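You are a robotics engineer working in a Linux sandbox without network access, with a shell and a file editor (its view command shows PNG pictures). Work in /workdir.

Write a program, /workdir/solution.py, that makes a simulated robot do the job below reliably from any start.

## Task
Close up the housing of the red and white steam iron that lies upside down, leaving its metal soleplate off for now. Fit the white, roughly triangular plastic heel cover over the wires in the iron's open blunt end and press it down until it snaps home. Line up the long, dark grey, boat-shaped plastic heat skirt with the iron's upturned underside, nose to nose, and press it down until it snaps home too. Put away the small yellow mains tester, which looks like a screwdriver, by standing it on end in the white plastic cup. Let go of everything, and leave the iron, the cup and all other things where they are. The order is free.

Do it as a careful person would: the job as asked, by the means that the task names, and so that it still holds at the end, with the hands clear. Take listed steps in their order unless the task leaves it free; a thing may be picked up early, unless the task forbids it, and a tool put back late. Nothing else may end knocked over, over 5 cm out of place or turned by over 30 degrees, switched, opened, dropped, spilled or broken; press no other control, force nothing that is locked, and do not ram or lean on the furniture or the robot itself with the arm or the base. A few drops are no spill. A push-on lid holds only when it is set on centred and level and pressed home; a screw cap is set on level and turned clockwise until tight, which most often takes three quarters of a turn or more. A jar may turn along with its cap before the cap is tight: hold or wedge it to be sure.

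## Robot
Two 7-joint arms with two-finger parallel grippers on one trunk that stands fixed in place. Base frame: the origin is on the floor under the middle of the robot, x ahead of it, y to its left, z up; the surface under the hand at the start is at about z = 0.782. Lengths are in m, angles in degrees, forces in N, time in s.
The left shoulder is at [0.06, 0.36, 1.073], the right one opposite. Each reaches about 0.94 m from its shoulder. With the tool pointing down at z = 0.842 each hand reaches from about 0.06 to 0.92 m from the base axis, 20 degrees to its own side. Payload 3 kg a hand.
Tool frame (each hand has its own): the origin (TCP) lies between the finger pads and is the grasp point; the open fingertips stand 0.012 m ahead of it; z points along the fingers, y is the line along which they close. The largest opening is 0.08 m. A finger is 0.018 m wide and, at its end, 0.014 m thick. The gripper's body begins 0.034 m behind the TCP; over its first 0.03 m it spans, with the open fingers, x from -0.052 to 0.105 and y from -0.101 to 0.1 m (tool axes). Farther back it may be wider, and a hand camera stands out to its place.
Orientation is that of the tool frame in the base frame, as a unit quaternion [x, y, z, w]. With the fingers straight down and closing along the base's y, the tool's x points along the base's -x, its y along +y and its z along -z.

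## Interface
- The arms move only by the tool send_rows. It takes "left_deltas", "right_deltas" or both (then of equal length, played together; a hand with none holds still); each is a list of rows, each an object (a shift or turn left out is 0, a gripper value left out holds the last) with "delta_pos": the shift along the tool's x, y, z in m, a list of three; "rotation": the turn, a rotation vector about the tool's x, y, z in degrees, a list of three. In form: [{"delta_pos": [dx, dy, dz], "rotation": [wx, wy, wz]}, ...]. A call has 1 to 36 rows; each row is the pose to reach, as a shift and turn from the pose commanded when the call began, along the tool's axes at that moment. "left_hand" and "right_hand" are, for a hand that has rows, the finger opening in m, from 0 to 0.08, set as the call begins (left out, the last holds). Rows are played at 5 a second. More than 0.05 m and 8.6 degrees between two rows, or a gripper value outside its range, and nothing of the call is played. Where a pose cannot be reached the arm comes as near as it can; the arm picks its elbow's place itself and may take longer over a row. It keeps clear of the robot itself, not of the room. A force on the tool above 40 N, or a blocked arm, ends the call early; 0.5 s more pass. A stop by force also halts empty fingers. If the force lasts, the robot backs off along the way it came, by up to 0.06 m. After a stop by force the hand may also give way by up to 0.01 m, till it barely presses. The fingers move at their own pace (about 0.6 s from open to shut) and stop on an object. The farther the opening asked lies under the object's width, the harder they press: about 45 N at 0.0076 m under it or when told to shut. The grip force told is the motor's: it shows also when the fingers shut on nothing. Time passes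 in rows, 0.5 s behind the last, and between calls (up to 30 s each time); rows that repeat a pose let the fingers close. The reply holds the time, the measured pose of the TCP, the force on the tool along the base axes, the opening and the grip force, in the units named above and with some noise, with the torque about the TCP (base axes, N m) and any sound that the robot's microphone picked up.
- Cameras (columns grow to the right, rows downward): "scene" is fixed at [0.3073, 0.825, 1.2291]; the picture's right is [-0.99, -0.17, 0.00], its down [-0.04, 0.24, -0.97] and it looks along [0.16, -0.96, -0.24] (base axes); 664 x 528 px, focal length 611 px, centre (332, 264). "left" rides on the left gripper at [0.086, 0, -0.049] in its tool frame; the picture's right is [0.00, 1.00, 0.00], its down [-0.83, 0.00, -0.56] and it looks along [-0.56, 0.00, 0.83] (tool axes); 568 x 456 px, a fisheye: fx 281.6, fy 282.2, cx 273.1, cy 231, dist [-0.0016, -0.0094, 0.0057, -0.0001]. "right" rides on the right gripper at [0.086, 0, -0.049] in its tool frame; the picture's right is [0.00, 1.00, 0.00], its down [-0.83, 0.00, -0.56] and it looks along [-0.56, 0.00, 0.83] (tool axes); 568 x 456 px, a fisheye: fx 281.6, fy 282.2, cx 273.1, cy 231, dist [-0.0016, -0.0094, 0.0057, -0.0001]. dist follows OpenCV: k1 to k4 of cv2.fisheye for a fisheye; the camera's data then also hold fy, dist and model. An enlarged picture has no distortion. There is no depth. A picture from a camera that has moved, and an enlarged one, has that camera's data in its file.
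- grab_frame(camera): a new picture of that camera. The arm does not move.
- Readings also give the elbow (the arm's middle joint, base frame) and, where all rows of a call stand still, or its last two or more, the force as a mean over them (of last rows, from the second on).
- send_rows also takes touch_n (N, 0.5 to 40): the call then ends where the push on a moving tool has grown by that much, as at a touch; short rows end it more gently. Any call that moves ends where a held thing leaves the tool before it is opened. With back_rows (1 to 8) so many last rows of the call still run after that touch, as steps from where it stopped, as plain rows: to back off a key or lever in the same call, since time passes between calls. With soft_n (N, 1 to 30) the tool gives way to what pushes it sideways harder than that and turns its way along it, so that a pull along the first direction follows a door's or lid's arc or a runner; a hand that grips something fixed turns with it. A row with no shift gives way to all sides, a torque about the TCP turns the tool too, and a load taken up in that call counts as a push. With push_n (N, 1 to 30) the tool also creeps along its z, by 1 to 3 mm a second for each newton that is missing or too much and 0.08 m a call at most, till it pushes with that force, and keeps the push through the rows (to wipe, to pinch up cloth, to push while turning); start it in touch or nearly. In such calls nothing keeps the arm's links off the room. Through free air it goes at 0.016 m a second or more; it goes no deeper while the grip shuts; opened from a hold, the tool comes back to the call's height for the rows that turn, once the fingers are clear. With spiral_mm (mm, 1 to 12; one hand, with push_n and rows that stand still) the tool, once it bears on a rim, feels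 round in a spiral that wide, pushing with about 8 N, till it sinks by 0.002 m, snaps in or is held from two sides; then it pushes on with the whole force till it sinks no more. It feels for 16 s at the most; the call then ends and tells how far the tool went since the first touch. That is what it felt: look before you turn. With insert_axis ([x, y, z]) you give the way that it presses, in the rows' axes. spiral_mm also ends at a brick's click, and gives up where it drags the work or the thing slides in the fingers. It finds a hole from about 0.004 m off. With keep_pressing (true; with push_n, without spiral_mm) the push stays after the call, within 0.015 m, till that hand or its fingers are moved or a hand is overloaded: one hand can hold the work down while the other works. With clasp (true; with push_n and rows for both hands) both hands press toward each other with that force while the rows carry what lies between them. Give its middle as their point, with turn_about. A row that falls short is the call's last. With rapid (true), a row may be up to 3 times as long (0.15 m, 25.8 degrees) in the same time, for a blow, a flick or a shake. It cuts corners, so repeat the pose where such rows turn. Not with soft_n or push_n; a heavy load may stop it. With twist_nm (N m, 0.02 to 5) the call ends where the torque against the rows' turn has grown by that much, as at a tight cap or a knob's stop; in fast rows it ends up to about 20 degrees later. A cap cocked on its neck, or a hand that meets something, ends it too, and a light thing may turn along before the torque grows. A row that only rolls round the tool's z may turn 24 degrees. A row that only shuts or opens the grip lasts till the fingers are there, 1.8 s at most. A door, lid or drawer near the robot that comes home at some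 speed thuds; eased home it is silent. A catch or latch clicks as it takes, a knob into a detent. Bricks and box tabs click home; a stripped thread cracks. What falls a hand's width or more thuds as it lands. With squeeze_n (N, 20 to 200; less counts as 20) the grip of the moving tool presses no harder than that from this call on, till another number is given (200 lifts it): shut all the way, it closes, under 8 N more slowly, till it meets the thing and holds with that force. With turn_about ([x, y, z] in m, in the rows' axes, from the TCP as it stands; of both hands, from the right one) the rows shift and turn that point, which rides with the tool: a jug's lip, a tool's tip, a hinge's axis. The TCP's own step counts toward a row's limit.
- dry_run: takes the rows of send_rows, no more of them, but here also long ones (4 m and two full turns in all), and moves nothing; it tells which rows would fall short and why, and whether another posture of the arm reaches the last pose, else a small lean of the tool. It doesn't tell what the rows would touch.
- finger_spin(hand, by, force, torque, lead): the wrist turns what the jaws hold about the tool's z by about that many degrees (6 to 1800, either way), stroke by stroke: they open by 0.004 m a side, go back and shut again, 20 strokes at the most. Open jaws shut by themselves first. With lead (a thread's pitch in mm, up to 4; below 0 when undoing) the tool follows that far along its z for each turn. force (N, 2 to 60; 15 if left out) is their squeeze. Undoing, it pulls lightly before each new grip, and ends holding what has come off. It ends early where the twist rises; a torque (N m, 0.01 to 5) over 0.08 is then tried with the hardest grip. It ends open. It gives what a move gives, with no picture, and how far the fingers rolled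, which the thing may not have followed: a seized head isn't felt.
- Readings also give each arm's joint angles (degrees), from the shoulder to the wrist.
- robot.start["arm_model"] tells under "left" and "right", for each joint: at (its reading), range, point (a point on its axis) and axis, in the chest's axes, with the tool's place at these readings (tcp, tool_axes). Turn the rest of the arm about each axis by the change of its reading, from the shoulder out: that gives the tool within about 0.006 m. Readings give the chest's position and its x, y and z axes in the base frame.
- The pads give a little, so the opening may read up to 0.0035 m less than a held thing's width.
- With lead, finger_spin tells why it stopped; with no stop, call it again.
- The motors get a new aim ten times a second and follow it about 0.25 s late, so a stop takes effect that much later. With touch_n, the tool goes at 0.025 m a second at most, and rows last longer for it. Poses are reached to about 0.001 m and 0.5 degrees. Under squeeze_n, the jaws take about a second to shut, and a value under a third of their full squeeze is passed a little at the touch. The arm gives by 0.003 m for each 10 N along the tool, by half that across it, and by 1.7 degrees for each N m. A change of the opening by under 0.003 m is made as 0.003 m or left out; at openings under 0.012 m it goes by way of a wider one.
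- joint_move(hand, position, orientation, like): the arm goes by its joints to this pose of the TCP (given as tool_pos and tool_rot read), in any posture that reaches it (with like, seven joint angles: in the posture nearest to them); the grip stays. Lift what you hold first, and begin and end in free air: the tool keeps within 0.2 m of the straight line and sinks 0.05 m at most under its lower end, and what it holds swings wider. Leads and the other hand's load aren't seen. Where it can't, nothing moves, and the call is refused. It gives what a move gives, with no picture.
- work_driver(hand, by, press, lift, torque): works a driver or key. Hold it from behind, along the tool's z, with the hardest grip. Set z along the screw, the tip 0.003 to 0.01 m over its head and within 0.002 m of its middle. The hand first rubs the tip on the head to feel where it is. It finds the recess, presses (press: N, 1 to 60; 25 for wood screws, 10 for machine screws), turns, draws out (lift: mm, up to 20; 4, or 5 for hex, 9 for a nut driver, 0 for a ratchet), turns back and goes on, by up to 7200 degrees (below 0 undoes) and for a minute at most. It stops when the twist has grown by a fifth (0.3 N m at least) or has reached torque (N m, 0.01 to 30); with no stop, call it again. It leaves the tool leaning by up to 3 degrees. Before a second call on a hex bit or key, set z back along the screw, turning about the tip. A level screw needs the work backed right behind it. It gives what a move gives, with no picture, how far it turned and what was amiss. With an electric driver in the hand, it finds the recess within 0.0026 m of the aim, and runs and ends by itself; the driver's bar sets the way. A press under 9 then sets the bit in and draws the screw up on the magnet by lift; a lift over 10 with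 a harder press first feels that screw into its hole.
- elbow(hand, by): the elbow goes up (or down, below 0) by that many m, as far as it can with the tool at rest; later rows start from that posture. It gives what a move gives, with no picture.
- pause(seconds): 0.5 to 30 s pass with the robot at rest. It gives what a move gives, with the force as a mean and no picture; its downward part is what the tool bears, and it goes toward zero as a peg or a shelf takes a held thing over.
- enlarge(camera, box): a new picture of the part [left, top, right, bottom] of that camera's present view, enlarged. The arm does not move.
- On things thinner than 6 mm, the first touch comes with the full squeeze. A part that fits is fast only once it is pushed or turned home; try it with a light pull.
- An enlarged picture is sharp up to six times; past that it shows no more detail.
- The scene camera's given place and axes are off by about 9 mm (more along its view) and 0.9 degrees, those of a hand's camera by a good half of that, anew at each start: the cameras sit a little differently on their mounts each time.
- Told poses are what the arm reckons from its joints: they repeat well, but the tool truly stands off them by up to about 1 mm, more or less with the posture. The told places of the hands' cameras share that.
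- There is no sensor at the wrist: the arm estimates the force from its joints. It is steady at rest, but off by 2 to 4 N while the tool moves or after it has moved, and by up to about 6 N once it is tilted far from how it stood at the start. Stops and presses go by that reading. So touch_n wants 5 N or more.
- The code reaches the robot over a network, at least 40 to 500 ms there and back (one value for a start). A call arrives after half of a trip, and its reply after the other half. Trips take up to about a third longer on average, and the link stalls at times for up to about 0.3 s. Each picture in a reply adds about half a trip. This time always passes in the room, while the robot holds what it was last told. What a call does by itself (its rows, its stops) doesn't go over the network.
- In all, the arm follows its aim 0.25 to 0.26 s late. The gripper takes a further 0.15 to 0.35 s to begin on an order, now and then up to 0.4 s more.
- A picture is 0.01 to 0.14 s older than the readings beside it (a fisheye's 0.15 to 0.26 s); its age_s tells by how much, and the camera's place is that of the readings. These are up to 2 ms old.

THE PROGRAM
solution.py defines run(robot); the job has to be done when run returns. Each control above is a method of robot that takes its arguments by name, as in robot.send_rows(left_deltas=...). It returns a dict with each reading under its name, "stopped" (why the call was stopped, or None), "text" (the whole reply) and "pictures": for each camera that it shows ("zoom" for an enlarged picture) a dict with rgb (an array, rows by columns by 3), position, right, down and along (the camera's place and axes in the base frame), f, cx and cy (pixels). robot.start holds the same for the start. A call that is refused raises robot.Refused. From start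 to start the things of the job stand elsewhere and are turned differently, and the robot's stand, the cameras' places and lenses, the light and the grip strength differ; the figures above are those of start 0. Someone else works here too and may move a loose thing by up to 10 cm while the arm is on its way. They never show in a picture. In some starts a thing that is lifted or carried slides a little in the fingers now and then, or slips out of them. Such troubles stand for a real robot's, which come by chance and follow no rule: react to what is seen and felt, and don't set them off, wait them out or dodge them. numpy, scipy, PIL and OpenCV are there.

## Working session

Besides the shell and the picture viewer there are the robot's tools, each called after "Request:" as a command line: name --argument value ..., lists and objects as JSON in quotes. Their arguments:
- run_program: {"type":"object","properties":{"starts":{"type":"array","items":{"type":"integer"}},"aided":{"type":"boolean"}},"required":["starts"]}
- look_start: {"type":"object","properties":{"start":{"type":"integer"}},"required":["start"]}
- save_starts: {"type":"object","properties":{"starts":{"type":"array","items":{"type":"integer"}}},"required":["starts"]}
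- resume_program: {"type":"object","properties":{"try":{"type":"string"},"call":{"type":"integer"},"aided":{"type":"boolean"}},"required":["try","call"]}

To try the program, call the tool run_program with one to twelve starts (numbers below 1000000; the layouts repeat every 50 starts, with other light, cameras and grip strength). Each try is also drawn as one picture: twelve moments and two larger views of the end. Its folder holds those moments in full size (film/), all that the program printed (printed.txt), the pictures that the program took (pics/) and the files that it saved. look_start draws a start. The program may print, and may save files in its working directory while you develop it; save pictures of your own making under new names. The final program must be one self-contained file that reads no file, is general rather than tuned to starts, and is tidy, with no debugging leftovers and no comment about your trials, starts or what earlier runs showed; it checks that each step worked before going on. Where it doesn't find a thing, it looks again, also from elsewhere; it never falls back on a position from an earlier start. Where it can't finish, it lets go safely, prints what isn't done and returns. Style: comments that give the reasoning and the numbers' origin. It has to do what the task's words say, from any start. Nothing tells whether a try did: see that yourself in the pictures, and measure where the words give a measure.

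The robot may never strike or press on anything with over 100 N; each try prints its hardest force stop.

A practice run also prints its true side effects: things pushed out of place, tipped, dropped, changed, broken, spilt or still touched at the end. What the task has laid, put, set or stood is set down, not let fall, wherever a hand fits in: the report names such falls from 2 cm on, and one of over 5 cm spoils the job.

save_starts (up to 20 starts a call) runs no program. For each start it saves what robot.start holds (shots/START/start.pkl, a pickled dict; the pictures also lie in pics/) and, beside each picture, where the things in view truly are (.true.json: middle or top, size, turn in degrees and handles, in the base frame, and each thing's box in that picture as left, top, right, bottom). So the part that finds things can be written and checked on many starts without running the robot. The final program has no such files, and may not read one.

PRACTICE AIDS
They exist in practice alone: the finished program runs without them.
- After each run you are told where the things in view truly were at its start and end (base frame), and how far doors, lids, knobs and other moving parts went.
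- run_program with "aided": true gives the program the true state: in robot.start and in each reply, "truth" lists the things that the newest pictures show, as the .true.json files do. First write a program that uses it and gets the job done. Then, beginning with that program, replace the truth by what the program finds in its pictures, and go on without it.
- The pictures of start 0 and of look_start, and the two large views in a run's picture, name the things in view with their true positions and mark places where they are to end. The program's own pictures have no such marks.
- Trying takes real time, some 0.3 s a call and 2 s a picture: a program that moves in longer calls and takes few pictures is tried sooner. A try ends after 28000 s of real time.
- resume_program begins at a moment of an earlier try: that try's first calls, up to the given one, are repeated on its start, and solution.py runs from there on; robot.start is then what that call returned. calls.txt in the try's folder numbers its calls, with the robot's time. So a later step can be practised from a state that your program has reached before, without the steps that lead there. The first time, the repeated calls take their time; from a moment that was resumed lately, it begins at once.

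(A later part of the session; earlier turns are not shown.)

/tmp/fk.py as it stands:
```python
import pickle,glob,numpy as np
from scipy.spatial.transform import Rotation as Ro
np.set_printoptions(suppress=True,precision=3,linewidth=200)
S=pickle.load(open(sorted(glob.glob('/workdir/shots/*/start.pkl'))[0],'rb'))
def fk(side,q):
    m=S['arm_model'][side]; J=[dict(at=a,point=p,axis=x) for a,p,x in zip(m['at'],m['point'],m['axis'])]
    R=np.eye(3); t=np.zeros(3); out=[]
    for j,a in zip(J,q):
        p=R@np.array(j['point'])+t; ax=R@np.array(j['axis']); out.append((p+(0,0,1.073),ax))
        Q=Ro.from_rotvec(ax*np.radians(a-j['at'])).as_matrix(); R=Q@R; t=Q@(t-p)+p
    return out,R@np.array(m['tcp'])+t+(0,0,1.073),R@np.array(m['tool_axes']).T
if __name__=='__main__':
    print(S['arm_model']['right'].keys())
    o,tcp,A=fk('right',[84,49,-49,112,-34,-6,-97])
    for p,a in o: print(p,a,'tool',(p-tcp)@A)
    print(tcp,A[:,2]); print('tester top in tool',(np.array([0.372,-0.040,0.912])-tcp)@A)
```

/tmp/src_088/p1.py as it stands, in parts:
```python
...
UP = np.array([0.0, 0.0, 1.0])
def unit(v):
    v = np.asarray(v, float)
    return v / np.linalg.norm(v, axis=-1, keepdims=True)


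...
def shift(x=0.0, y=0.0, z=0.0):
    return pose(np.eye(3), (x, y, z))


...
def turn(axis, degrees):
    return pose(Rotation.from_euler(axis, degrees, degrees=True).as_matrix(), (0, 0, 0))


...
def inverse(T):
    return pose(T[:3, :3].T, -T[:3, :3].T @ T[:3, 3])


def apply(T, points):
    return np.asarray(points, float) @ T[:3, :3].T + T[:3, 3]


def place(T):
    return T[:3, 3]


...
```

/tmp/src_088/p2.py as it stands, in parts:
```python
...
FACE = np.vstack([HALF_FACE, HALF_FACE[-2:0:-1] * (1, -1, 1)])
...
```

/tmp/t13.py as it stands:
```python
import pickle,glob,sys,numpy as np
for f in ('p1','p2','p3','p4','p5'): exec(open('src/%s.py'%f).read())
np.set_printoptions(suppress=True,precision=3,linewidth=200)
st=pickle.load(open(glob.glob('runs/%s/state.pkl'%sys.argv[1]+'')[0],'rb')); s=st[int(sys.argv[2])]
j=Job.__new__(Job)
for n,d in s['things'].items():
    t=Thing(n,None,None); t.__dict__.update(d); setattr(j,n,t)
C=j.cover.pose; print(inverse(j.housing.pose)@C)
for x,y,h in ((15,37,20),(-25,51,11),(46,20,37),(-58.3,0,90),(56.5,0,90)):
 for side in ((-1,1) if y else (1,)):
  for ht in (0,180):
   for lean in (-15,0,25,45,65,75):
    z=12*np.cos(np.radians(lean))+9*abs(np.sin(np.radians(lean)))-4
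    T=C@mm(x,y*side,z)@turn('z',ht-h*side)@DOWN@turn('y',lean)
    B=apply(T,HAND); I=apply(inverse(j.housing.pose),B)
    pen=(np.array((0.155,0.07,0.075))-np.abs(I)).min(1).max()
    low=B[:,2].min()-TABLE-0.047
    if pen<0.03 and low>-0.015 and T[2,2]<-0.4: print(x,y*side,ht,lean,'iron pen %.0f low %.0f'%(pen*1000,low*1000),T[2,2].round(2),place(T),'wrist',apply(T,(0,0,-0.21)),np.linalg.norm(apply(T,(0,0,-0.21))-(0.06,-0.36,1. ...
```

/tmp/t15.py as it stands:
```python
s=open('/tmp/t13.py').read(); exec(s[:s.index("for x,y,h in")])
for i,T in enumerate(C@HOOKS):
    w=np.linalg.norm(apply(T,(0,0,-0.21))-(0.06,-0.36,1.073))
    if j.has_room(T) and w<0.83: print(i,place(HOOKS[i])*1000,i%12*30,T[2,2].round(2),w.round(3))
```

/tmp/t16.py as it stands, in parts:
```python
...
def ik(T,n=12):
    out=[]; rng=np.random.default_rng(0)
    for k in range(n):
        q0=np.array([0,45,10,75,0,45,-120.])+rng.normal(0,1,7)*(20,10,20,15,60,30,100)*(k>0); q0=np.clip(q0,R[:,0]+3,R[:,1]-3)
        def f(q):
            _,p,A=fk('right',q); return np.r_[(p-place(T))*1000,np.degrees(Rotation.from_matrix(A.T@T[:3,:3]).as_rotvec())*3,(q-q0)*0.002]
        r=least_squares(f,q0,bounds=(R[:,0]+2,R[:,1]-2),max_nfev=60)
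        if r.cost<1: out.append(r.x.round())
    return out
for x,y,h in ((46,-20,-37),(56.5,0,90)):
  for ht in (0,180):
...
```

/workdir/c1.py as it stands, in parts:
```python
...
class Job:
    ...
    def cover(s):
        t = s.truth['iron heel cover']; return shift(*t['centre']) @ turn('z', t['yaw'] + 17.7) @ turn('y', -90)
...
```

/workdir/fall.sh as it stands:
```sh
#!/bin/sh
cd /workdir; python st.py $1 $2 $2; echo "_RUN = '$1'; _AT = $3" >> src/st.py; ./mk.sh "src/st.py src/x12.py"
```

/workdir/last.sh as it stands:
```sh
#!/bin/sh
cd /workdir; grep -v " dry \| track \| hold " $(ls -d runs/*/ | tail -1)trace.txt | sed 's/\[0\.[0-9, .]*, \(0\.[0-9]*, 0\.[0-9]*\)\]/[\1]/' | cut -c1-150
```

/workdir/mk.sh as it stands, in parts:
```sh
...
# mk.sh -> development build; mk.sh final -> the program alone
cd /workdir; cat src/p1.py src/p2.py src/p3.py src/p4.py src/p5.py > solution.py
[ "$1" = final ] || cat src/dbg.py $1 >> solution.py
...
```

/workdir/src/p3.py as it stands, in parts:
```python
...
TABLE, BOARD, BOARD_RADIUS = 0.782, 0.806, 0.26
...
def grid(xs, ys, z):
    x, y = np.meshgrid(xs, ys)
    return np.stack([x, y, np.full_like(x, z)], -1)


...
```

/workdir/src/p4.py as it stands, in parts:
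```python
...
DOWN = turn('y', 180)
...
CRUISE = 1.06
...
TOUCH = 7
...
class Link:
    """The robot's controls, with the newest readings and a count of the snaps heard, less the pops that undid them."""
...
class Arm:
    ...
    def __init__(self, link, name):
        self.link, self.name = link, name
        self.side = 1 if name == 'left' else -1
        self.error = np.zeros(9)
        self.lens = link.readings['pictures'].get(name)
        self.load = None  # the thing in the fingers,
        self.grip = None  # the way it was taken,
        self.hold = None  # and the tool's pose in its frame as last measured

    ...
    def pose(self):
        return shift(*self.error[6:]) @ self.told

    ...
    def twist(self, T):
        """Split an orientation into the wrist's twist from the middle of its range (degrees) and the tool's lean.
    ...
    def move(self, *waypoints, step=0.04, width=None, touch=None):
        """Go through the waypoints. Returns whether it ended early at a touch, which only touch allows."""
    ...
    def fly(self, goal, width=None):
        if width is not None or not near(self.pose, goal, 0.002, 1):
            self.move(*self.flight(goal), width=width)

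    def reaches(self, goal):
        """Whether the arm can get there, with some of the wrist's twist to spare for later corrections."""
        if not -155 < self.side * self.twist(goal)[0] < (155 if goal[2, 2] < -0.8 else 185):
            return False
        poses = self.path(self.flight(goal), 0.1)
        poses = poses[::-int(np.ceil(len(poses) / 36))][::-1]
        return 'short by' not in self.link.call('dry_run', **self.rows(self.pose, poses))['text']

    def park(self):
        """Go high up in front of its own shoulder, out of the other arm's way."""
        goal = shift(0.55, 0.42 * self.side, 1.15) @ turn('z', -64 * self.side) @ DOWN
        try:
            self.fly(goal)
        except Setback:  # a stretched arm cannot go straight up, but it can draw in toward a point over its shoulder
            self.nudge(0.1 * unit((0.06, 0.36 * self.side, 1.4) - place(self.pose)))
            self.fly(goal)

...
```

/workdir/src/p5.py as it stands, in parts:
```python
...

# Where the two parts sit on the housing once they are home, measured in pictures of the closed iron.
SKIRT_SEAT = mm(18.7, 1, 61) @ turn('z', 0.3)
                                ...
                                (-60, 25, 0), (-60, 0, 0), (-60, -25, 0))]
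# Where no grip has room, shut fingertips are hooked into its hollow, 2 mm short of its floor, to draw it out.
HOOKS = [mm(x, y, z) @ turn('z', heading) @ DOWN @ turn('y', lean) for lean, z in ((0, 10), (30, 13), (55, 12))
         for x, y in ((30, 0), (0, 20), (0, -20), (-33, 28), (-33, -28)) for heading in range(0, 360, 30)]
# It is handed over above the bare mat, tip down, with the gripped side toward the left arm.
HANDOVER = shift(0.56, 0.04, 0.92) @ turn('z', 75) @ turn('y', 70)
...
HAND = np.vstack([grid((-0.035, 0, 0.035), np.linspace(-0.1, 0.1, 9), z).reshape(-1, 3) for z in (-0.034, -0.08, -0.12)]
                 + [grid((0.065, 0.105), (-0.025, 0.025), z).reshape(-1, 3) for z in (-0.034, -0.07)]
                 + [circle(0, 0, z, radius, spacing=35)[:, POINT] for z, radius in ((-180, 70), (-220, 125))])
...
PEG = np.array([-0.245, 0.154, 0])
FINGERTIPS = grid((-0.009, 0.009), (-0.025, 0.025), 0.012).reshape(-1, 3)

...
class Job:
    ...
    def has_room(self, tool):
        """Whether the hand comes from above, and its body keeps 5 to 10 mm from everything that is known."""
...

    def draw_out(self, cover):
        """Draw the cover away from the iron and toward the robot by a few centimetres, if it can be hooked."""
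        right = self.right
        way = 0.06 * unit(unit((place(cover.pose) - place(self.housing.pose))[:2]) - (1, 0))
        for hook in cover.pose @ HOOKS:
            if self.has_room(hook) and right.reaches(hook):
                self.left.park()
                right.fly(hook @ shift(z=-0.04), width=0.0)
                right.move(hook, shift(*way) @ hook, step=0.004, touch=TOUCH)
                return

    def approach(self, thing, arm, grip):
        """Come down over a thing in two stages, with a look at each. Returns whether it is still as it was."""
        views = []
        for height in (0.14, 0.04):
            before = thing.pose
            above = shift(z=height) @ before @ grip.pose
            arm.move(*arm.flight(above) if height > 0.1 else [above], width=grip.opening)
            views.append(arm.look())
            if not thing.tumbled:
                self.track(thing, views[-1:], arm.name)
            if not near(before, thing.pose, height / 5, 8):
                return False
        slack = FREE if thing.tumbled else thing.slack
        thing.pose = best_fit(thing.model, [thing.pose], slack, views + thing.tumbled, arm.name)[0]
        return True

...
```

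```bash
cd /workdir; python /tmp/t13.py 099_start143 18; python /tmp/t15.py 099_start143 18 | tail -n +5; python /tmp/t16.py 099_start143 18 | tail -n +5; python -c "
import cv2,numpy as np
im=[cv2.imread('runs/099_start143/pics/%d_right.png'%n) for n in (163,165,167,169)]
cv2.imwrite('/tmp/a.png',np.vstack([np.hstack(im[:2]),np.hstack(im[2:])]))"
```

```text
[[-0.368 -0.886  0.283 -0.149]
 [ 0.928 -0.329  0.177 -0.074]
 [-0.064  0.327  0.943 -0.033]
 [ 0.     0.     0.     1.   ]]
15 37 180 25 iron pen 25 low 20 -0.93 [ 0.883 -0.212  0.855] wrist [ 0.956 -0.181  1.05 ] 0.914 False
15 37 180 45 iron pen 13 low 5 -0.79 [ 0.883 -0.212  0.856] wrist [ 1.013 -0.217  1.021] 0.965 False
15 37 180 65 iron pen 9 low -12 -0.55 [ 0.883 -0.212  0.854] wrist [ 1.053 -0.253  0.971] 1.004 False
-25 51 0 -15 iron pen 4 low 29 -0.94 [ 0.922 -0.227  0.862] wrist [ 0.966 -0.171  1.06 ] 0.926 False
-25 51 0 0 iron pen 21 low 27 -0.94 [ 0.922 -0.228  0.86 ] wrist [ 0.913 -0.157  1.058] 0.877 False
-25 51 180 0 iron pen 21 low 27 -0.94 [ 0.922 -0.228  0.86 ] wrist [ 0.913 -0.157  1.058] 0.877 False
-25 51 180 25 iron pen 6 low 23 -0.91 [ 0.922 -0.227  0.863] wrist [ 1.    -0.183  1.053] 0.956 False
-25 51 180 45 iron pen 1 low 8 -0.75 [ 0.922 -0.227  0.863] wrist [ 1.059 -0.211  1.021] 1.012 False
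-25 51 180 65 iron pen -12 low -10 -0.51 [ 0.922 -0.227  0.861] wrist [ 1.102 -0.241  0.969] 1.054 False
46 20 180 45 iron pen 29 low 8 -0.84 [ 0.854 -0.194  0.848] wrist [ 0.959 -0.234  1.025] 0.909 False
46 20 180 65 iron pen 17 low -10 -0.62 [ 0.854 -0.195  0.846] wrist [ 0.993 -0.28   0.978] 0.942 False
-58.3 0 0 -15 iron pen 29 low 43 -0.99 [ 0.959 -0.181  0.847] wrist [ 0.947 -0.164  1.056] 0.908 False
-58.3 0 180 25 iron pen 27 low 43 -0.99 [ 0.959 -0.181  0.848] wrist [ 0.945 -0.2    1.056] 0.899 False
-58.3 0 180 45 iron pen 17 low 28 -0.9 [ 0.959 -0.181  0.848] wrist [ 0.942 -0.27   1.037] 0.888 False
-58.3 0 180 65 iron pen 1 low 10 -0.7 [ 0.959 -0.181  0.846] wrist [ 0.942 -0.33   0.993] 0.886 False
-58.3 0 180 75 iron pen -7 low 0 -0.56 [ 0.959 -0.182  0.845] wrist [ 0.943 -0.354  0.964] 0.89 False
56.5 0 180 65 iron pen 15 low 3 -0.7 [ 0.845 -0.175  0.839] wrist [ 0.828 -0.325  0.986] 0.773 False
56.5 0 180 75 iron pen 2 low -7 -0.56 [ 0.845 -0.176  0.838] wrist [ 0.828 -0.348  0.956] 0.777 False
[[-164.  -99. -164.    6. -164.  -33. -209.]
 [ 164.   99.  164.  174.  164.  179.  119.]]
122 -181.0 [18. 58. -8. 71. 67. 27. 78.] [ 27.  61. -23.  70.  80.  34.  76.] [ 7. 58.  9. 73. 47. 20. 85.]
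134 -181.0 [ 17.  63. -11.  62.  63.  32.  83.] [ 23.  65. -24.  61.  76.  37.  81.] [ 3. 63. 12. 65. 36. 24. 92.]
```

View /tmp/a.png

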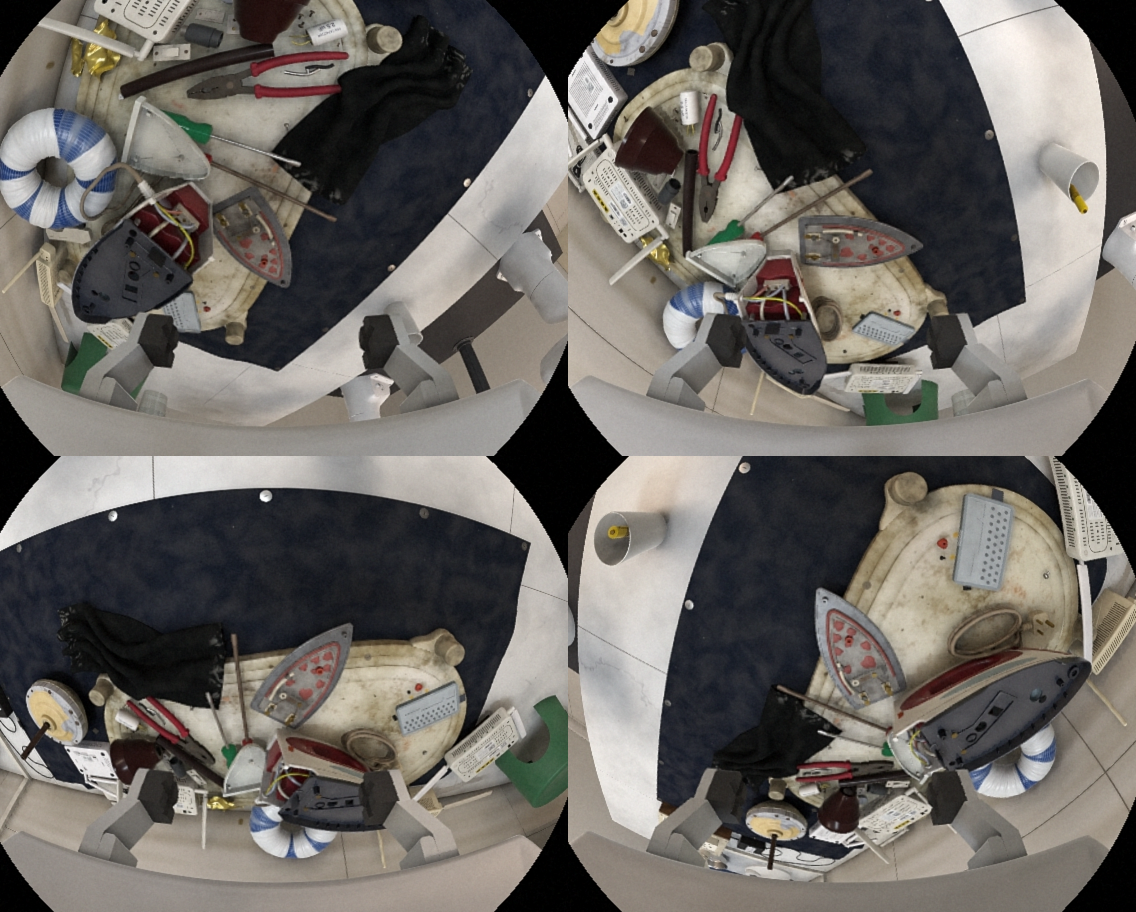

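```bash
cd /workdir; python - <<'E'
p='src/p5.py'; s=open(p).read()
a=s.index("# Where no grip has room, shut fingertips are hooked"); b=s.index("# It is handed over above")
s=s[:a]+'''# Where no grip has room, it is drawn out with shut fingertips, which fit into its hollow at these points.
DRAW_POINTS = np.array([(30, 0, 0), (0, 20, 0), (0, -20, 0), (-33, 28, 0), (-33, -28, 0)]) / 1000
'''+s[b:]
a=s.index("    def draw_out"); b=s.index("    def approach")
s=s[:a]+'''    def draw_out(self, cover):
        """Set the fingertips on the cover, and draw it 50 mm away from the iron and toward the robot.

        The hand's headings are counted from the iron's, since its wide body fits closest when it is square to that.
        """
        right, iron = self.right, self.housing.pose
        way = 0.05 * unit(unit((place(cover.pose) - place(iron))[:2]) - (1, 0))
        for lean, point, heading in itertools.product((0, 30, 48), apply(cover.pose, DRAW_POINTS), range(0, 360, 30)):
            tool = pose(iron[:3, :3], point + 0.01 * UP) @ turn('z', heading) @ DOWN @ turn('y', lean)
            if self.has_room(tool) and right.reaches(tool):
                self.left.park()
                right.fly(shift(z=0.035) @ tool, width=0.0)
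                right.move(shift(z=-0.004) @ tool, step=0.004, touch=TOUCH)
                right.move(shift(*way) @ right.pose, step=0.004, touch=TOUCH)
                return

'''+s[b:]
open(p,'w').write(s)
E
cat > /tmp/t17.py <<'E'
s=open('/tmp/t13.py').read(); exec(s[:s.index("for x,y,h in")])
class Rb: start={'pictures':{}}
arm=Link(Rb).arms[1]; iron=j.housing.pose
for lean, (k,point), heading in itertools.product((0, 30, 48), list(enumerate(apply(C, DRAW_POINTS))), range(0, 360, 30)):
    T = pose(iron[:3, :3], point + 0.01 * UP) @ turn('z', heading) @ DOWN @ turn('y', lean)
    w=np.linalg.norm(apply(T,(0,0,-0.21))-(0.06,-0.36,1.073))
    B=apply(T,HAND); I=apply(inverse(j.housing.pose),B)
    pen=(np.array((0.155,0.07,0.075))-np.abs(I)).min(1).max(); low=B[:,2].min()-TABLE-0.047
    if pen<0.01 and w<0.86: print(lean,k,heading,'pen %.0f low %.0f'%(pen*1000,low*1000),j.has_room(T),w.round(3),arm.twist(T)[0].round())
E
python /tmp/t17.py 099_start143 18 | tail -n +5;  python /tmp/t17.py 098_start143 18 | tail -n +5
```

```text
0 1 30 pen 7 low 55 False 0.855 31.0
0 1 60 pen 7 low 55 False 0.855 61.0
30 1 210 pen 10 low 34 False 0.853 -149.0
30 3 180 pen 6 low 38 False 0.831 -179.0
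48 1 180 pen 6 low 18 False 0.779 -179.0
48 1 210 pen -9 low 19 True 0.859 -149.0
48 3 180 pen -9 low 23 True 0.811 -179.0
0 0 0 pen -9 low 55 True 0.801 1.0
0 0 30 pen 8 low 55 False 0.801 31.0
0 1 0 pen -8 low 60 True 0.831 1.0
0 1 30 pen -6 low 60 True 0.831 31.0
0 1 60 pen 3 low 60 False 0.831 61.0
30 1 180 pen 5 low 38 False 0.777 -179.0
30 1 210 pen 5 low 38 False 0.831 -149.0
30 3 180 pen -9 low 40 True 0.811 -179.0
48 0 150 pen 4 low 18 False 0.667 152.0
48 0 180 pen -9 low 18 True 0.726 -179.0
48 0 210 pen -9 low 18 True 0.805 -149.0
48 1 150 pen 5 low 23 False 0.698 152.0
48 1 180 pen -13 low 23 True 0.758 -179.0
48 1 210 pen -13 low 23 True 0.838 -149.0
48 2 180 pen 7 low 13 False 0.753 -179.0
48 2 210 pen 7 low 14 False 0.832 -149.0
48 3 180 pen -13 low 25 True 0.792 -179.0
```

```bash
cd /workdir; ./fall.sh 088_start143 120 "[(-9,0,28)]"
```

```text
1533 solution.py
```

Request:
resume_program --try "088_start143" --call 120

```text
start 143: the program ran to its end; ended at 478 s after 121 calls; force stops 0; side effects: none; picture: runs/100_start143/film.png
truly, at the start (base frame, m): steam iron housing middle [0.901, -0.016, 0.867], turned 66.0 degrees; yellow mains tester middle [0.486, -0.08, 0.788], turned -90.0 degrees; plastic cup middle [0.341, -0.058, 0.83], turned -125.0 degrees; black rag middle [0.676, -0.375, 0.799], its own corners [[0.662, -0.21, 0.785], [0.586, -0.525, 0.785], [0.706, -0.524, 0.785], [0.779, -0.232, 0.809]], 56% lying open; iron heel cover middle [0.541, 0.149, 0.789], turned -56.0 degrees; steel spring clip middle [0.793, -0.36, 0.808], turned -148.0 degrees; white fan capacitor middle [0.809, -0.405, 0.818], turned -36.0 degrees; pliers handle middle [0.822, -0.315, 0.812], turned to 0.0 degrees (shut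 0.0, open 32.0); fan motor shaft middle [0.789, -0.594, 0.913], turned to -0.0 degrees (shut 0.0, open 360.0); red pliers middle [0.837, -0.327, 0.813], turned 38.0 degrees; fan canopy middle [0.877, -0.401, 0.841], turned -162.0 degrees; red steam seal middle [0.733, 0.112, 0.809], turned -90.0 degrees; bit case lid middle [0.779, 0.15, 0.819], turned to -0.0 degrees (shut 0.0, open 165.0); iron soleplate middle [0.713, -0.085, 0.815], turned 147.0 degrees; screwdriver bit case middle [0.776, 0.158, 0.81], turned -63.0 degrees; large fibre router front antenna middle [0.814, 0.421, 0.838], turned to 4.4 degrees (shut 4.0, open 95.0)
truly, at the end (base frame, m): steam iron housing middle [0.902, -0.016, 0.867], turned 66.0 degrees; yellow mains tester middle [0.355, -0.048, 0.848], turned 60.0 degrees; plastic cup middle [0.341, -0.058, 0.83], turned -125.0 degrees; black rag middle [0.676, -0.375, 0.799], its own corners [[0.662, -0.21, 0.785], [0.586, -0.525, 0.785], [0.706, -0.524, 0.785], [0.779, -0.232, 0.809]], 56% lying open; fan motor shaft middle [0.789, -0.594, 0.913], turned to -0.0 degrees (shut 0.0, open 360.0); large fibre router front antenna middle [0.814, 0.421, 0.838], turned to 4.4 degrees (shut 4.0, open 95.0); white fan capacitor middle [0.809, -0.405, 0.818], turned -36.0 degrees; steel spring clip middle [0.793, -0.36, 0.808], turned -148.0 degrees; ceiling fan motor middle [0.789, -0.594, 0.823], turned -90.0 degrees; pliers handle middle [0.822, -0.315, 0.812], turned to 0.0 degrees (shut 0.0, open 32.0); small screw middle [0.838, -0.414, 0.809], turned -170.0 degrees; fan canopy middle [0.877, -0.401, 0.841], turned -162.0 degrees
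truly, parts that move: pliers handle turns from 0 (shut) to 32 (open) degrees: 0 at the start, 0 to 0 on the way, 0 at the end; fan motor shaft turns from 0 (shut) to 360 (open) degrees: -0 at the start, -0 to -0 on the way, -0 at the end; bit case lid turns from 0 (shut) to 165 (open) degrees: -0 at the start, -0 to -0 on the way, -0 at the end; large fibre router front antenna turns from 4 (shut) to 95 (open) degrees: 4.4 at the start, 4.4 to 4.4 on the way, 4.4 at the end; skirt's neutral contact slides from 0 (shut) to 2 (open) mm: -0 at the start, -0 to -0 on the way, -0 at the end; skirt's live contact slides from 0 (shut) to 2 (open) mm: -0 at the start, -0 to -0 on the way, -0 at the end; steel terminal screw turns from 0 (shut) to 1080 (open) degrees: 0 at the start, 0 to 0 on the way, 0 at the end; brass terminal screw turns from 0 (shut) to 1080 (open) degrees: 360 at the start, 360 to 360 on the way, 360 at the end
Setback: no grip is possible where the heel cover lay.
Setback: no grip is possible where the heel cover lay.
Setback: no grip is possible where the heel cover lay.
Setback: no grip is possible where the heel cover lay.
Setback: no grip is possible where the heel cover lay.
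Setback: no grip is possible where the heel cover lay.
done False
```

```bash
cd /workdir; ./last.sh
```

```text
 17 312.9 spot_fallen True [ 901.2 -181.3  834.   177.1    0.9] [-0.06  0.33  0.94] True [0.57, 0.51] 
 26 312.9 SETBACK no grip is possible where the heel cover lay
 35 342.5 spot_fallen True [ 901.7 -181.8  833.7  177.1    0.9] [-0.07  0.33  0.94] True [0.57, 0.51] 
 44 342.5 SETBACK no grip is possible where the heel cover lay
 53 371.4 spot_fallen True [ 902.1 -182.2  834.8  177.2    0.9] [-0.06  0.33  0.94] True [0.55, 0.52] 
 65 383.3 SETBACK no grip is possible where the heel cover lay
 73 401.5 spot_fallen True [ 901.1 -182.1  834.5  177.     0.9] [-0.07  0.34  0.94] True [0.56, 0.5] 
 85 413.8 SETBACK no grip is possible where the heel cover lay
 93 431.8 spot_fallen True [ 901.5 -182.   834.1  177.1    0.9] [-0.06  0.33  0.94] True [0.54, 0.48] 
102 431.8 SETBACK no grip is possible where the heel cover lay
111 461.4 spot_fallen True [ 901.2 -181.9  834.   177.     0.9] [-0.07  0.33  0.94] True [0.56, 0.5] 
120 461.4 SETBACK no grip is possible where the heel cover lay
```

```bash
cd /workdir; awk '$1>=17 && $1<=66' runs/100_start143/trace.txt | cut -c1-230; awk '$1>=53 && $1<=68' runs/100_start143/joints.txt | cut -c1-150
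```

```text
 17 312.9 spot_fallen True [ 901.2 -181.3  834.   177.1    0.9] [-0.06  0.33  0.94] True [0.56, 0.56, 0.56, 0.56, 0.56, 0.56, 0.57, 0.51] 
 18 312.9 dry right hand would fall short: row 11, 12, 13, 14, 15, 16, 17, 18, 19, 20, 21, 22, 23 (row 11: the arm is stretched; short by 0.007 m and 3.0 degrees; no clear posture reaches the last pose from here)
 19 312.9 dry right hand would fall short: row 13, 14, 15, 16, 17, 18, 19, 20, 21, 22, 23, 24, 25, 26, 27 (row 13: the arm is stretched; short by 0.006 m and 3.0 degrees; no clear posture reaches the last pose from
 20 312.9 dry right hand would fall short: row 15, 16, 17, 18, 19, 20, 21, 22, 23, 24, 25, 26, 27, 28, 29, 30 (row 15: the arm is stretched; short by 0.01 m and 6.0 degrees; no clear posture reaches the last pose f
 21 312.9 dry right hand would fall short: row 7, 8, 9, 10, 11 (row 7: the arm is stretched; short by 0.042 m and 7.0 degrees; no clear posture reaches the last pose from here)
 22 312.9 dry right hand would fall short: row 4, 5, 6, 7, 8, 9, 10 (row 4: the arm is stretched; short by 0.015 m and 2.0 degrees; no clear posture reaches the last pose from here)
 23 312.9 dry right hand would fall short: row 10, 11, 12, 13 (row 10: the arm is stretched; short by 0.022 m and 4.0 degrees; no clear posture reaches the last pose from here)
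 24 312.9 dry right hand would fall short: row 6, 7, 8, 9, 10, 11 (row 6: the arm is stretched; short by 0.033 m and 5.0 degrees; no clear posture reaches the last pose from here)
 25 312.9 dry right hand would fall short: row 4, 5, 6, 7, 8, 9, 10 (row 4: the arm is stretched; short by 0.035 m and 5.0 degrees; no clear posture reaches the last pose from here)
 26 312.9 dry right hand would fall short: row 4, 5, 6, 7, 8, 9, 10, 11, 12 (row 4: the arm is stretched; short by 0.03 m and 5.0 degrees; no clear posture reaches the last pose from here)
 26 312.9 SETBACK no grip is possible where the heel cover lay
 35 342.5 spot_fallen True [ 901.7 -181.8  833.7  177.1    0.9] [-0.07  0.33  0.94] True [0.55, 0.55, 0.57, 0.57, 0.57, 0.57, 0.57, 0.51] 
 36 342.5 dry right hand would fall short: row 11, 12, 13, 14, 15, 16, 17, 18, 19, 20, 21, 22, 23 (row 11: the arm is stretched; short by 0.006 m and 2.0 degrees; no clear posture reaches the last pose from here)
 37 342.5 dry right hand would fall short: row 13, 14, 15, 16, 17, 18, 19, 20, 21, 22, 23, 24, 25, 26, 27 (row 13: the arm is stretched; short by 0.004 m and 2.0 degrees; no clear posture reaches the last pose from
 38 342.5 dry right hand would fall short: row 15, 16, 17, 18, 19, 20, 21, 22, 23, 24, 25, 26, 27, 28, 29, 30 (row 15: the arm is stretched; short by 0.01 m and 6.0 degrees; no clear posture reaches the last pose f
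 39 342.5 dry right hand would fall short: row 7, 8, 9, 10, 11 (row 7: the arm is stretched; short by 0.041 m and 7.0 degrees; no clear posture reaches the last pose from here)
 40 342.5 dry right hand would fall short: row 4, 5, 6, 7, 8, 9, 10 (row 4: the arm is stretched; short by 0.015 m and 2.0 degrees; no clear posture reaches the last pose from here)
 41 342.5 dry right hand would fall short: row 10, 11, 12, 13 (row 10: the arm is stretched; short by 0.022 m and 5.0 degrees; no clear posture reaches the last pose from here)
 42 342.5 dry right hand would fall short: row 6, 7, 8, 9, 10, 11 (row 6: the arm is stretched; short by 0.032 m and 5.0 degrees; no clear posture reaches the last pose from here)
 43 342.5 dry right hand would fall short: row 4, 5, 6, 7, 8, 9, 10 (row 4: the arm is stretched; short by 0.033 m and 5.0 degrees; no clear posture reaches the last pose from here)
 44 342.5 dry right hand would fall short: row 4, 5, 6, 7, 8, 9, 10, 11, 12 (row 4: the arm is stretched; short by 0.03 m and 5.0 degrees; no clear posture reaches the last pose from here)
 44 342.5 SETBACK no grip is possible where the heel cover lay
 53 371.4 spot_fallen True [ 902.1 -182.2  834.8  177.2    0.9] [-0.06  0.33  0.94] True [0.55, 0.55, 0.55, 0.55, 0.55, 0.55, 0.55, 0.52] 
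 55 383.3 dry left hand would fall short: row 5, 6, 7, 8, 9, 10, 11 (row 5: the arm is stretched; short by 0.04 m and 3.0 degrees; no clear posture reaches the last pose from here)
 56 383.3 dry right hand would fall short: row 8, 9, 10, 11, 12, 13, 14, 15 (row 8: the arm is stretched; short by 0.032 m and 7.0 degrees; no clear posture reaches the last pose from here)
 57 383.3 dry right hand would fall short: row 5, 6, 7, 8, 9 (row 5: the arm is stretched; short by 0.033 m and 2.0 degrees; no clear posture reaches the last pose from here)
 58 383.3 dry right hand would fall short: row 7, 8, 9, 10, 11, 12 (row 7: the arm is stretched; short by 0.01 m and 1.0 degrees; no clear posture reaches the last pose from here)
 59 383.3 dry right hand would fall short: row 10, 11, 12, 13, 14, 15, 16 (row 10: the arm is stretched; short by 0.011 m and 2.0 degrees; no clear posture reaches the last pose from here)
 60 383.3 dry right hand would fall short: row 17, 18, 19, 20, 21, 22, 23 (row 17: the arm is stretched; short by 0.013 m and 4.0 degrees; no clear posture reaches the last pose from here)
 61 383.3 dry right hand would fall short: row 12, 13, 14, 15, 16, 17, 18, 19, 20 (row 12: the arm is stretched; short by 0.027 m and 8.0 degrees; no clear posture reaches the last pose from here)
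 62 383.3 dry right hand would fall short: row 24, 25, 26, 27 (row 24: the arm is stretched; short by 0.021 m and 9.0 degrees; no clear posture reaches the last pose from here)
 63 383.3 dry right hand would fall short: row 16, 17, 18, 19, 20, 21, 22, 23 (row 16: the arm is stretched; short by 0.023 m and 8.0 degrees; no clear posture reaches the last pose from here)
 64 383.3 dry right hand would fall short: row 11, 12, 13, 14, 15, 16, 17, 18, 19, 20 (row 11: the arm is stretched; short by 0.022 m and 6.0 degrees; no clear posture reaches the last pose from here)
 65 383.3 dry right hand would fall short: row 8, 9, 10, 11, 12, 13, 14, 15, 16, 17 (row 8: the arm is stretched; short by 0.019 m and 4.0 degrees; no clear posture reaches the last pose from here)
 65 383.3 SETBACK no grip is possible where the heel cover lay
54 right [ 12 -13 -18 121  -4  72 -67] [ 548.4 -419.  1150.5] [0.6, -0.7, -0.3] 0.0795 ['way_to', 'park', 'fly', 'move', 'send']
66 right [  15   39  -12   56    7   87 -115] [ 790.  -261.5 1118.8] [0.4, -1.6, 0.3] 0.0795 ['spot_fallen', 'look_round', 'fly', 'move', 'send']
68 right [ 26   7 -18 102   3  71 -53] [ 649.8 -261.4 1120. ] [1.1, -1.4, 0.2] 0.0795 ['spot_fallen', 'look_round', 'fly', 'move', 'send']
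```

```bash
cd /workdir; cat > /tmp/t18.py <<'E'
s=open('/tmp/t16.py').read(); exec(s[:s.index("for x,y,h in ((46")])
iron=j.housing.pose
for lean, (k,point), heading in itertools.product((0, 20, 35, 48, 60), list(enumerate(apply(C, np.vstack([DRAW_POINTS,[(-0.045,0.045,0),(-0.01,0.035,0),(0.02,0.02,0)]])))), range(0, 360, 15)):
    T = pose(iron[:3, :3], point + 0.01 * UP) @ turn('z', heading) @ DOWN @ turn('y', lean)
    w=np.linalg.norm(apply(T,(0,0,-0.21))-(0.06,-0.36,1.073))
    B=apply(T,HAND); I=apply(inverse(j.housing.pose),B)
    pen=(np.array((0.155,0.07,0.075))-np.abs(I)).min(1).max(); low=B[:,2].min()-TABLE-0.047
    if pen<0.0 and low>0 and w<0.86:
        print(lean,k,heading,'pen %.0f low %.0f'%(pen*1000,low*1000),j.has_room(T),w.round(3),arm.twist(T)[0].round(),*ik(T,4)[:1],'| up',*ik(shift(z=CRUISE-T[2,3])@T,4)[:1])
E
python /tmp/t18.py 099_start143 18 | tail -n +7
```

```text
20 5 75 pen -2 low 52 True 0.847 76.0 | up
20 5 90 pen -0 low 52 True 0.834 91.0 | up
35 3 195 pen -2 low 34 True 0.854 -164.0 | up
35 5 180 pen -8 low 41 True 0.834 -179.0 | up
48 1 195 pen -1 low 19 True 0.818 -164.0 | up
48 1 210 pen -9 low 19 True 0.859 -149.0 | up
48 3 180 pen -9 low 23 True 0.811 -179.0 | up
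48 3 195 pen -14 low 23 True 0.85 -164.0 | up
48 5 180 pen -19 low 30 True 0.821 -179.0 | up
48 6 180 pen -3 low 24 True 0.788 -179.0 | up
48 6 195 pen -10 low 24 True 0.826 -164.0 | up
48 7 180 pen -1 low 17 True 0.76 -179.0 | up
48 7 195 pen -8 low 17 True 0.798 -164.0 | up
48 7 210 pen -4 low 17 True 0.839 -149.0 | up
60 1 180 pen -9 low 8 False 0.773 -179.0 | up
60 1 195 pen -16 low 9 False 0.818 -164.0 | up
60 3 180 pen -19 low 13 False 0.805 -179.0 | up
60 3 195 pen -19 low 13 False 0.85 -164.0 | up
60 5 165 pen -3 low 19 False 0.774 -193.0 | up
60 5 180 pen -30 low 20 False 0.815 -179.0 | up
60 6 165 pen -7 low 14 False 0.741 -193.0 | up
60 6 180 pen -19 low 14 False 0.781 -179.0 | up
60 6 195 pen -22 low 14 False 0.827 -164.0 | up
60 7 165 pen -5 low 7 False 0.714 -193.0 | up [ -41.   85.   88.   77.  -62.   32. -207.]
60 7 180 pen -15 low 7 False 0.754 -179.0 | up
60 7 195 pen -15 low 7 False 0.799 -164.0 | up
60 7 210 pen -12 low 7 False 0.846 -149.0 | up
```

```bash
cd /workdir; sed -i 's/np.array(\[0,45,10,75,0,45,-120.\])/np.array([18,58,-8,71,67,27,78.])/' /tmp/t16.py; python /tmp/t18.py 099_start143 18 | tail -n +7
```

```text
20 5 75 pen -2 low 52 True 0.847 76.0 | up
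20 5 90 pen -0 low 52 True 0.834 91.0 | up
35 3 195 pen -2 low 34 True 0.854 -164.0 | up
35 5 180 pen -8 low 41 True 0.834 -179.0 | up
48 1 195 pen -1 low 19 True 0.818 -164.0 | up
48 1 210 pen -9 low 19 True 0.859 -149.0 | up
48 3 180 pen -9 low 23 True 0.811 -179.0 | up
48 3 195 pen -14 low 23 True 0.85 -164.0 | up
48 5 180 pen -19 low 30 True 0.821 -179.0 | up
48 6 180 pen -3 low 24 True 0.788 -179.0 [ 7. 72. -7. 43. 62. 54. 86.] | up [  7.  57. -10.  43.  56.  65.  99.]
48 6 195 pen -10 low 24 True 0.826 -164.0 | up
48 7 180 pen -1 low 17 True 0.76 -179.0 [ 9. 63. -5. 60. 66. 49. 79.] | up [ 11.  47. -11.  61.  59.  60.  94.]
48 7 195 pen -8 low 17 True 0.798 -164.0 [ 4. 75. -3. 39. 56. 66. 79.] | up [ 2. 62. -2. 34. 49. 78. 93.]
48 7 210 pen -4 low 17 True 0.839 -149.0 | up
60 1 180 pen -9 low 8 False 0.773 -179.0 [ 3. 70.  1. 52. 73. 52. 72.] | up [ 5. 51. -4. 57. 68. 59. 86.]
60 1 195 pen -16 low 9 False 0.818 -164.0 | up
60 3 180 pen -19 low 13 False 0.805 -179.0 | up [ -7.  72.  33.  26.  26.  60. 103.]
60 3 195 pen -19 low 13 False 0.85 -164.0 | up
60 5 165 pen -3 low 19 False 0.774 -193.0 [ 5. 75. -1. 41. 74. 40. 83.] | up [ 7. 56. -7. 50. 69. 47. 97.]
60 5 180 pen -30 low 20 False 0.815 -179.0 | up
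60 6 165 pen -7 low 14 False 0.741 -193.0 [ 5. 64.  2. 60. 82. 36. 71.] | up [ 9. 46. -5. 67. 73. 43. 89.]
60 6 180 pen -19 low 14 False 0.781 -179.0 [ 2. 72.  0. 47. 72. 54. 75.] | up [ 4. 54. -4. 52. 67. 61. 88.]
60 6 195 pen -22 low 14 False 0.827 -164.0 | up
60 7 165 pen -5 low 7 False 0.714 -193.0 [ 5. 59.  4. 70. 88. 34. 64.] | up [10. 40. -5. 76. 76. 40. 85.]
60 7 180 pen -15 low 7 False 0.754 -179.0 [ 3. 64.  2. 62. 76. 50. 67.] | up [ 6. 45. -4. 66. 70. 57. 83.]
60 7 195 pen -15 low 7 False 0.799 -164.0 [ 1. 77.  1. 38. 65. 69. 73.] | up [ 2. 58. -3. 44. 64. 76. 84.]
60 7 210 pen -12 low 7 False 0.846 -149.0 | up
```

```bash
cd /workdir; grep -n "FACE" src/p2.py src/p3.py | head; python - <<'E'
p='src/p5.py'; s=open(p).read()
a=s.index("# Where no grip has room, it is drawn out"); b=s.index("# It is handed over above")
s=s[:a]+s[b:]
a=s.index("    def draw_out"); b=s.index("    def approach")
s=s[:a]+'''    def draw_out(self, cover):
        """Set shut fingertips on the cover, and draw it 50 mm away from the iron and toward the robot.

        The hand's headings are counted from the iron's, since its wide body fits closest when it is square to that.
        Of the poses that have room, those with the wrist nearest to the shoulder are the likeliest to be reached.
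        """
        right, iron = self.right, self.housing.pose
        tools = [pose(iron[:3, :3], point + 0.01 * UP) @ turn('z', heading) @ DOWN @ turn('y', lean)
                 for point in apply(cover.pose, 0.6 * FACE[::4]) for heading in range(0, 360, 15) for lean in (0, 30, 48)]
        tools = sorted(filter(self.has_room, tools), key=lambda T: np.linalg.norm(apply(T, WRIST) - right.shoulder))
        self.left.park()
        if (tool := next(filter(right.reaches, tools[:20]), None)) is not None:
            way = 0.05 * unit(unit((place(cover.pose) - place(iron))[:2]) - (1, 0))
            right.fly(shift(z=0.035) @ tool, width=0.0)
            right.move(shift(z=-0.004) @ tool, step=0.004, touch=TOUCH)
            right.move(shift(*way) @ right.pose, step=0.004, touch=TOUCH)

'''+s[b:]
s=s.replace("FINGERTIPS = grid(","WRIST = np.array([0, 0, -0.21])\nFINGERTIPS = grid(")
open(p,'w').write(s)
p='src/p4.py'; s=open(p).read()
s=s.replace("        self.error = np.zeros(9)\n","        self.shoulder = np.array([0.06, 0.36 * self.side, 1.073])\n        self.error = np.zeros(9)\n")
s=s.replace("unit((0.06, 0.36 * self.side, 1.4) - place(self.pose))","unit(self.shoulder + 0.33 * UP - place(self.pose))")
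open(p,'w').write(s)
E
./fall.sh 088_start143 120 "[(-9,0,28)]"; python -c "
exec(open('src/p1.py').read());exec(open('src/p2.py').read()); print(len(FACE)); print((0.6*FACE[::4]*1000).round())"
```

```text
src/p2.py:117:HALF_FACE = np.array(level(WALL, 5) + level([(-54, 60), (-62.7, 60), (-62.7, 40), (-62.7, 20), (-62.7, 0)], 7.5)) / 1000
src/p2.py:118:FACE = np.vstack([HALF_FACE, HALF_FACE[-2:0:-1] * (1, -1, 1)])
1534 solution.py
22
[[ 38.   0.   3.]
 [  1.  27.   3.]
 [-38.  36.   4.]
 [-38. -12.   4.]
 [-32. -33.   3.]
 [ 31. -11.   3.]]
```

Request:
resume_program --try "088_start143" --call 120

```text
start 143: the program ran to its end; ended at 557 s after 118 calls; force stops 0; side effects: none; picture: runs/101_start143/film.png
truly, at the start (base frame, m): steam iron housing middle [0.901, -0.016, 0.867], turned 66.0 degrees; yellow mains tester middle [0.486, -0.08, 0.788], turned -90.0 degrees; plastic cup middle [0.341, -0.058, 0.83], turned -125.0 degrees; black rag middle [0.676, -0.375, 0.799], its own corners [[0.662, -0.21, 0.785], [0.586, -0.525, 0.785], [0.706, -0.524, 0.785], [0.779, -0.232, 0.809]], 56% lying open; iron heel cover middle [0.541, 0.149, 0.789], turned -56.0 degrees; steel spring clip middle [0.793, -0.36, 0.808], turned -148.0 degrees; white fan capacitor middle [0.809, -0.405, 0.818], turned -36.0 degrees; pliers handle middle [0.822, -0.315, 0.812], turned to 0.0 degrees (shut 0.0, open 32.0); fan motor shaft middle [0.789, -0.594, 0.913], turned to -0.0 degrees (shut 0.0, open 360.0); red pliers middle [0.837, -0.327, 0.813], turned 38.0 degrees; fan canopy middle [0.877, -0.401, 0.841], turned -162.0 degrees; red steam seal middle [0.733, 0.112, 0.809], turned -90.0 degrees; bit case lid middle [0.779, 0.15,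 0.819], turned to -0.0 degrees (shut 0.0, open 165.0); iron soleplate middle [0.713, -0.085, 0.815], turned 147.0 degrees; screwdriver bit case middle [0.776, 0.158, 0.81], turned -63.0 degrees; large fibre router front antenna middle [0.814, 0.421, 0.838], turned to 4.4 degrees (shut 4.0, open 95.0)
truly, at the end (base frame, m): steam iron housing middle [0.902, -0.015, 0.867], turned 65.0 degrees; yellow mains tester middle [0.355, -0.048, 0.848], turned 60.0 degrees; plastic cup middle [0.341, -0.058, 0.83], turned -125.0 degrees; black rag middle [0.676, -0.375, 0.799], its own corners [[0.662, -0.21, 0.785], [0.586, -0.525, 0.785], [0.706, -0.524, 0.785], [0.779, -0.232, 0.809]], 56% lying open; fan motor shaft middle [0.789, -0.594, 0.913], turned to -0.0 degrees (shut 0.0, open 360.0); large fibre router front antenna middle [0.814, 0.421, 0.838], turned to 4.4 degrees (shut 4.0, open 95.0); white fan capacitor middle [0.809, -0.405, 0.818], turned -36.0 degrees; steel spring clip middle [0.793, -0.36, 0.808], turned -148.0 degrees; small screw middle [0.776, -0.277, 0.809], turned -140.0 degrees; ceiling fan motor middle [0.789, -0.594, 0.823], turned -90.0 degrees; pliers handle middle [0.822, -0.315, 0.812], turned to 0.0 degrees (shut 0.0, open 32.0); small screw middle [0.838, -0.414, 0.809], turned -170.0 degrees
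truly, parts that move: pliers handle turns from 0 (shut) to 32 (open) degrees: 0 at the start, 0 to 0 on the way, 0 at the end; fan motor shaft turns from 0 (shut) to 360 (open) degrees: -0 at the start, -0 to -0 on the way, -0 at the end; bit case lid turns from 0 (shut) to 165 (open) degrees: -0 at the start, -0 to -0 on the way, -0 at the end; large fibre router front antenna turns from 4 (shut) to 95 (open) degrees: 4.4 at the start, 4.4 to 4.4 on the way, 4.4 at the end; skirt's neutral contact slides from 0 (shut) to 2 (open) mm: -0 at the start, -0 to -0 on the way, -0 at the end; skirt's live contact slides from 0 (shut) to 2 (open) mm: -0 at the start, -0 to -0 on the way, -0 at the end; steel terminal screw turns from 0 (shut) to 1080 (open) degrees: 0 at the start, 0 to 0 on the way, 0 at the end; brass terminal screw turns from 0 (shut) to 1080 (open) degrees: 360 at the start, 360 to 360 on the way, 360 at the end
Setback: no grip is possible where the heel cover lay.
Setback: the heel cover slipped out of the left hand.
done True
```

```bash
cd /workdir; ./last.sh
```

```text
 17 312.8 spot_fallen True [ 903.6 -186.5  827.   176.5    0.9] [-0.07  0.35  0.94] True [0.56, 0.41] 
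 25 340.3 touch stopped in row 11 (right hand) [0.9011, -0.2107, 0.8529] [0.1, 0.4, -0.5] 13
 26 344.2 SETBACK no grip is possible where the heel cover lay
 36 367.6 spot_fallen True [ 867.4 -218.9  843.7  176.7    1. ] [-0.02  0.01  1.  ] True [0.6, 0.72] 
 43 381.4 way_to right [9] -1.0
 49 397.0 close_on right heel cover 0.013 [9]
 53 408.6 touch stopped in row 8 (right hand): [0.0923, 0.7978] [0.2, -0.9, 0.7] 8
 57 417.8 way_to left [2] -1.0
 63 431.3 close_on left heel cover 0.004 [2]
 64 433.3 ! ['stopped in row 7 (left hand): the held thing left the tool; the commanded pose is now the measured one']
 64 433.3 SETBACK the heel cover slipped out of the left hand
 74 453.5 spot_fallen True [ 503.4  118.6  789.  -102.1    1. ] [-0.04  0.    1.  ] False [0.64, 0.65] 
 76 465.3 way_to left [2] -1.0
 82 479.5 close_on left heel cover 0.004 [2]
 86 492.1 see_in_hand left heel cover [ 2.1 -0.6 -3.  -0.3 -1.7  0.4] [0.92, 0.66]
 88 498.6 close_on right heel cover 0.0143 [1]
 94 513.0 see_in_hand right heel cover [-0.9  0.4 -0.3  0.1  0.1  0.2] [0.72]
111 540.3 ! ['heard: snap']
112 541.8 press_home True [1.4, -2.8, 1.9]
```

```bash
cd /workdir; rm -rf /tmp/src_101; cp -r src /tmp/src_101; ./fall.sh 088_start143 120 "[(-15,0,34)]"
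```

```text
1534 solution.py
```

Request:
resume_program --try "088_start143" --call 120

```text
start 143: the program ran to its end; ended at 458 s after 86 calls; force stops 0; side effects: none; picture: runs/102_start143/film.png
truly, at the start (base frame, m): steam iron housing middle [0.901, -0.016, 0.867], turned 66.0 degrees; yellow mains tester middle [0.486, -0.08, 0.788], turned -90.0 degrees; plastic cup middle [0.341, -0.058, 0.83], turned -125.0 degrees; black rag middle [0.676, -0.375, 0.799], its own corners [[0.662, -0.21, 0.785], [0.586, -0.525, 0.785], [0.706, -0.524, 0.785], [0.779, -0.232, 0.809]], 56% lying open; iron heel cover middle [0.541, 0.149, 0.789], turned -56.0 degrees; steel spring clip middle [0.793, -0.36, 0.808], turned -148.0 degrees; white fan capacitor middle [0.809, -0.405, 0.818], turned -36.0 degrees; pliers handle middle [0.822, -0.315, 0.812], turned to 0.0 degrees (shut 0.0, open 32.0); fan motor shaft middle [0.789, -0.594, 0.913], turned to -0.0 degrees (shut 0.0, open 360.0); red pliers middle [0.837, -0.327, 0.813], turned 38.0 degrees; fan canopy middle [0.877, -0.401, 0.841], turned -162.0 degrees; red steam seal middle [0.733, 0.112, 0.809], turned -90.0 degrees; bit case lid middle [0.779, 0.15, 0.819], turned to -0.0 degrees (shut 0.0, open 165.0); iron soleplate middle [0.713, -0.085, 0.815], turned 147.0 degrees; screwdriver bit case middle [0.776, 0.158, 0.81], turned -63.0 degrees; large fibre router front antenna middle [0.814, 0.421, 0.838], turned to 4.4 degrees (shut 4.0, open 95.0)
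truly, at the end (base frame, m): steam iron housing middle [0.903, -0.016, 0.867], turned 66.0 degrees; yellow mains tester middle [0.355, -0.048, 0.848], turned 60.0 degrees; plastic cup middle [0.341, -0.058, 0.83], turned -125.0 degrees; black rag middle [0.676, -0.375, 0.799], its own corners [[0.662, -0.21, 0.785], [0.586, -0.525, 0.785], [0.706, -0.524, 0.785], [0.779, -0.232, 0.809]], 56% lying open; fan motor shaft middle [0.789, -0.594, 0.913], turned to -0.0 degrees (shut 0.0, open 360.0); large fibre router front antenna middle [0.814, 0.421, 0.838], turned to 4.4 degrees (shut 4.0, open 95.0); white fan capacitor middle [0.809, -0.405, 0.818], turned -36.0 degrees; steel spring clip middle [0.793, -0.36, 0.808], turned -148.0 degrees; small screw middle [0.776, -0.277, 0.809], turned -140.0 degrees; ceiling fan motor middle [0.789, -0.594, 0.823], turned -90.0 degrees; pliers handle middle [0.822, -0.315, 0.812], turned to 0.0 degrees (shut 0.0, open 32.0); small screw middle [0.838, -0.414, 0.809], turned -170.0 degrees
truly, parts that move: pliers handle turns from 0 (shut) to 32 (open) degrees: 0 at the start, 0 to 0 on the way, 0 at the end; fan motor shaft turns from 0 (shut) to 360 (open) degrees: -0 at the start, -0 to -0 on the way, -0 at the end; bit case lid turns from 0 (shut) to 165 (open) degrees: -0 at the start, -0 to -0 on the way, -0 at the end; large fibre router front antenna turns from 4 (shut) to 95 (open) degrees: 4.4 at the start, 4.4 to 4.4 on the way, 4.4 at the end; skirt's neutral contact slides from 0 (shut) to 2 (open) mm: -0 at the start, -0 to -0 on the way, -0 at the end; skirt's live contact slides from 0 (shut) to 2 (open) mm: -0 at the start, -0 to -0 on the way, -0 at the end; steel terminal screw turns from 0 (shut) to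 1080 (open) degrees: 0 at the start, 0 to 0 on the way, 0 at the end; brass terminal screw turns from 0 (shut) to 1080 (open) degrees: 360 at the start, 360 to 360 on the way, 360 at the end
done True
```

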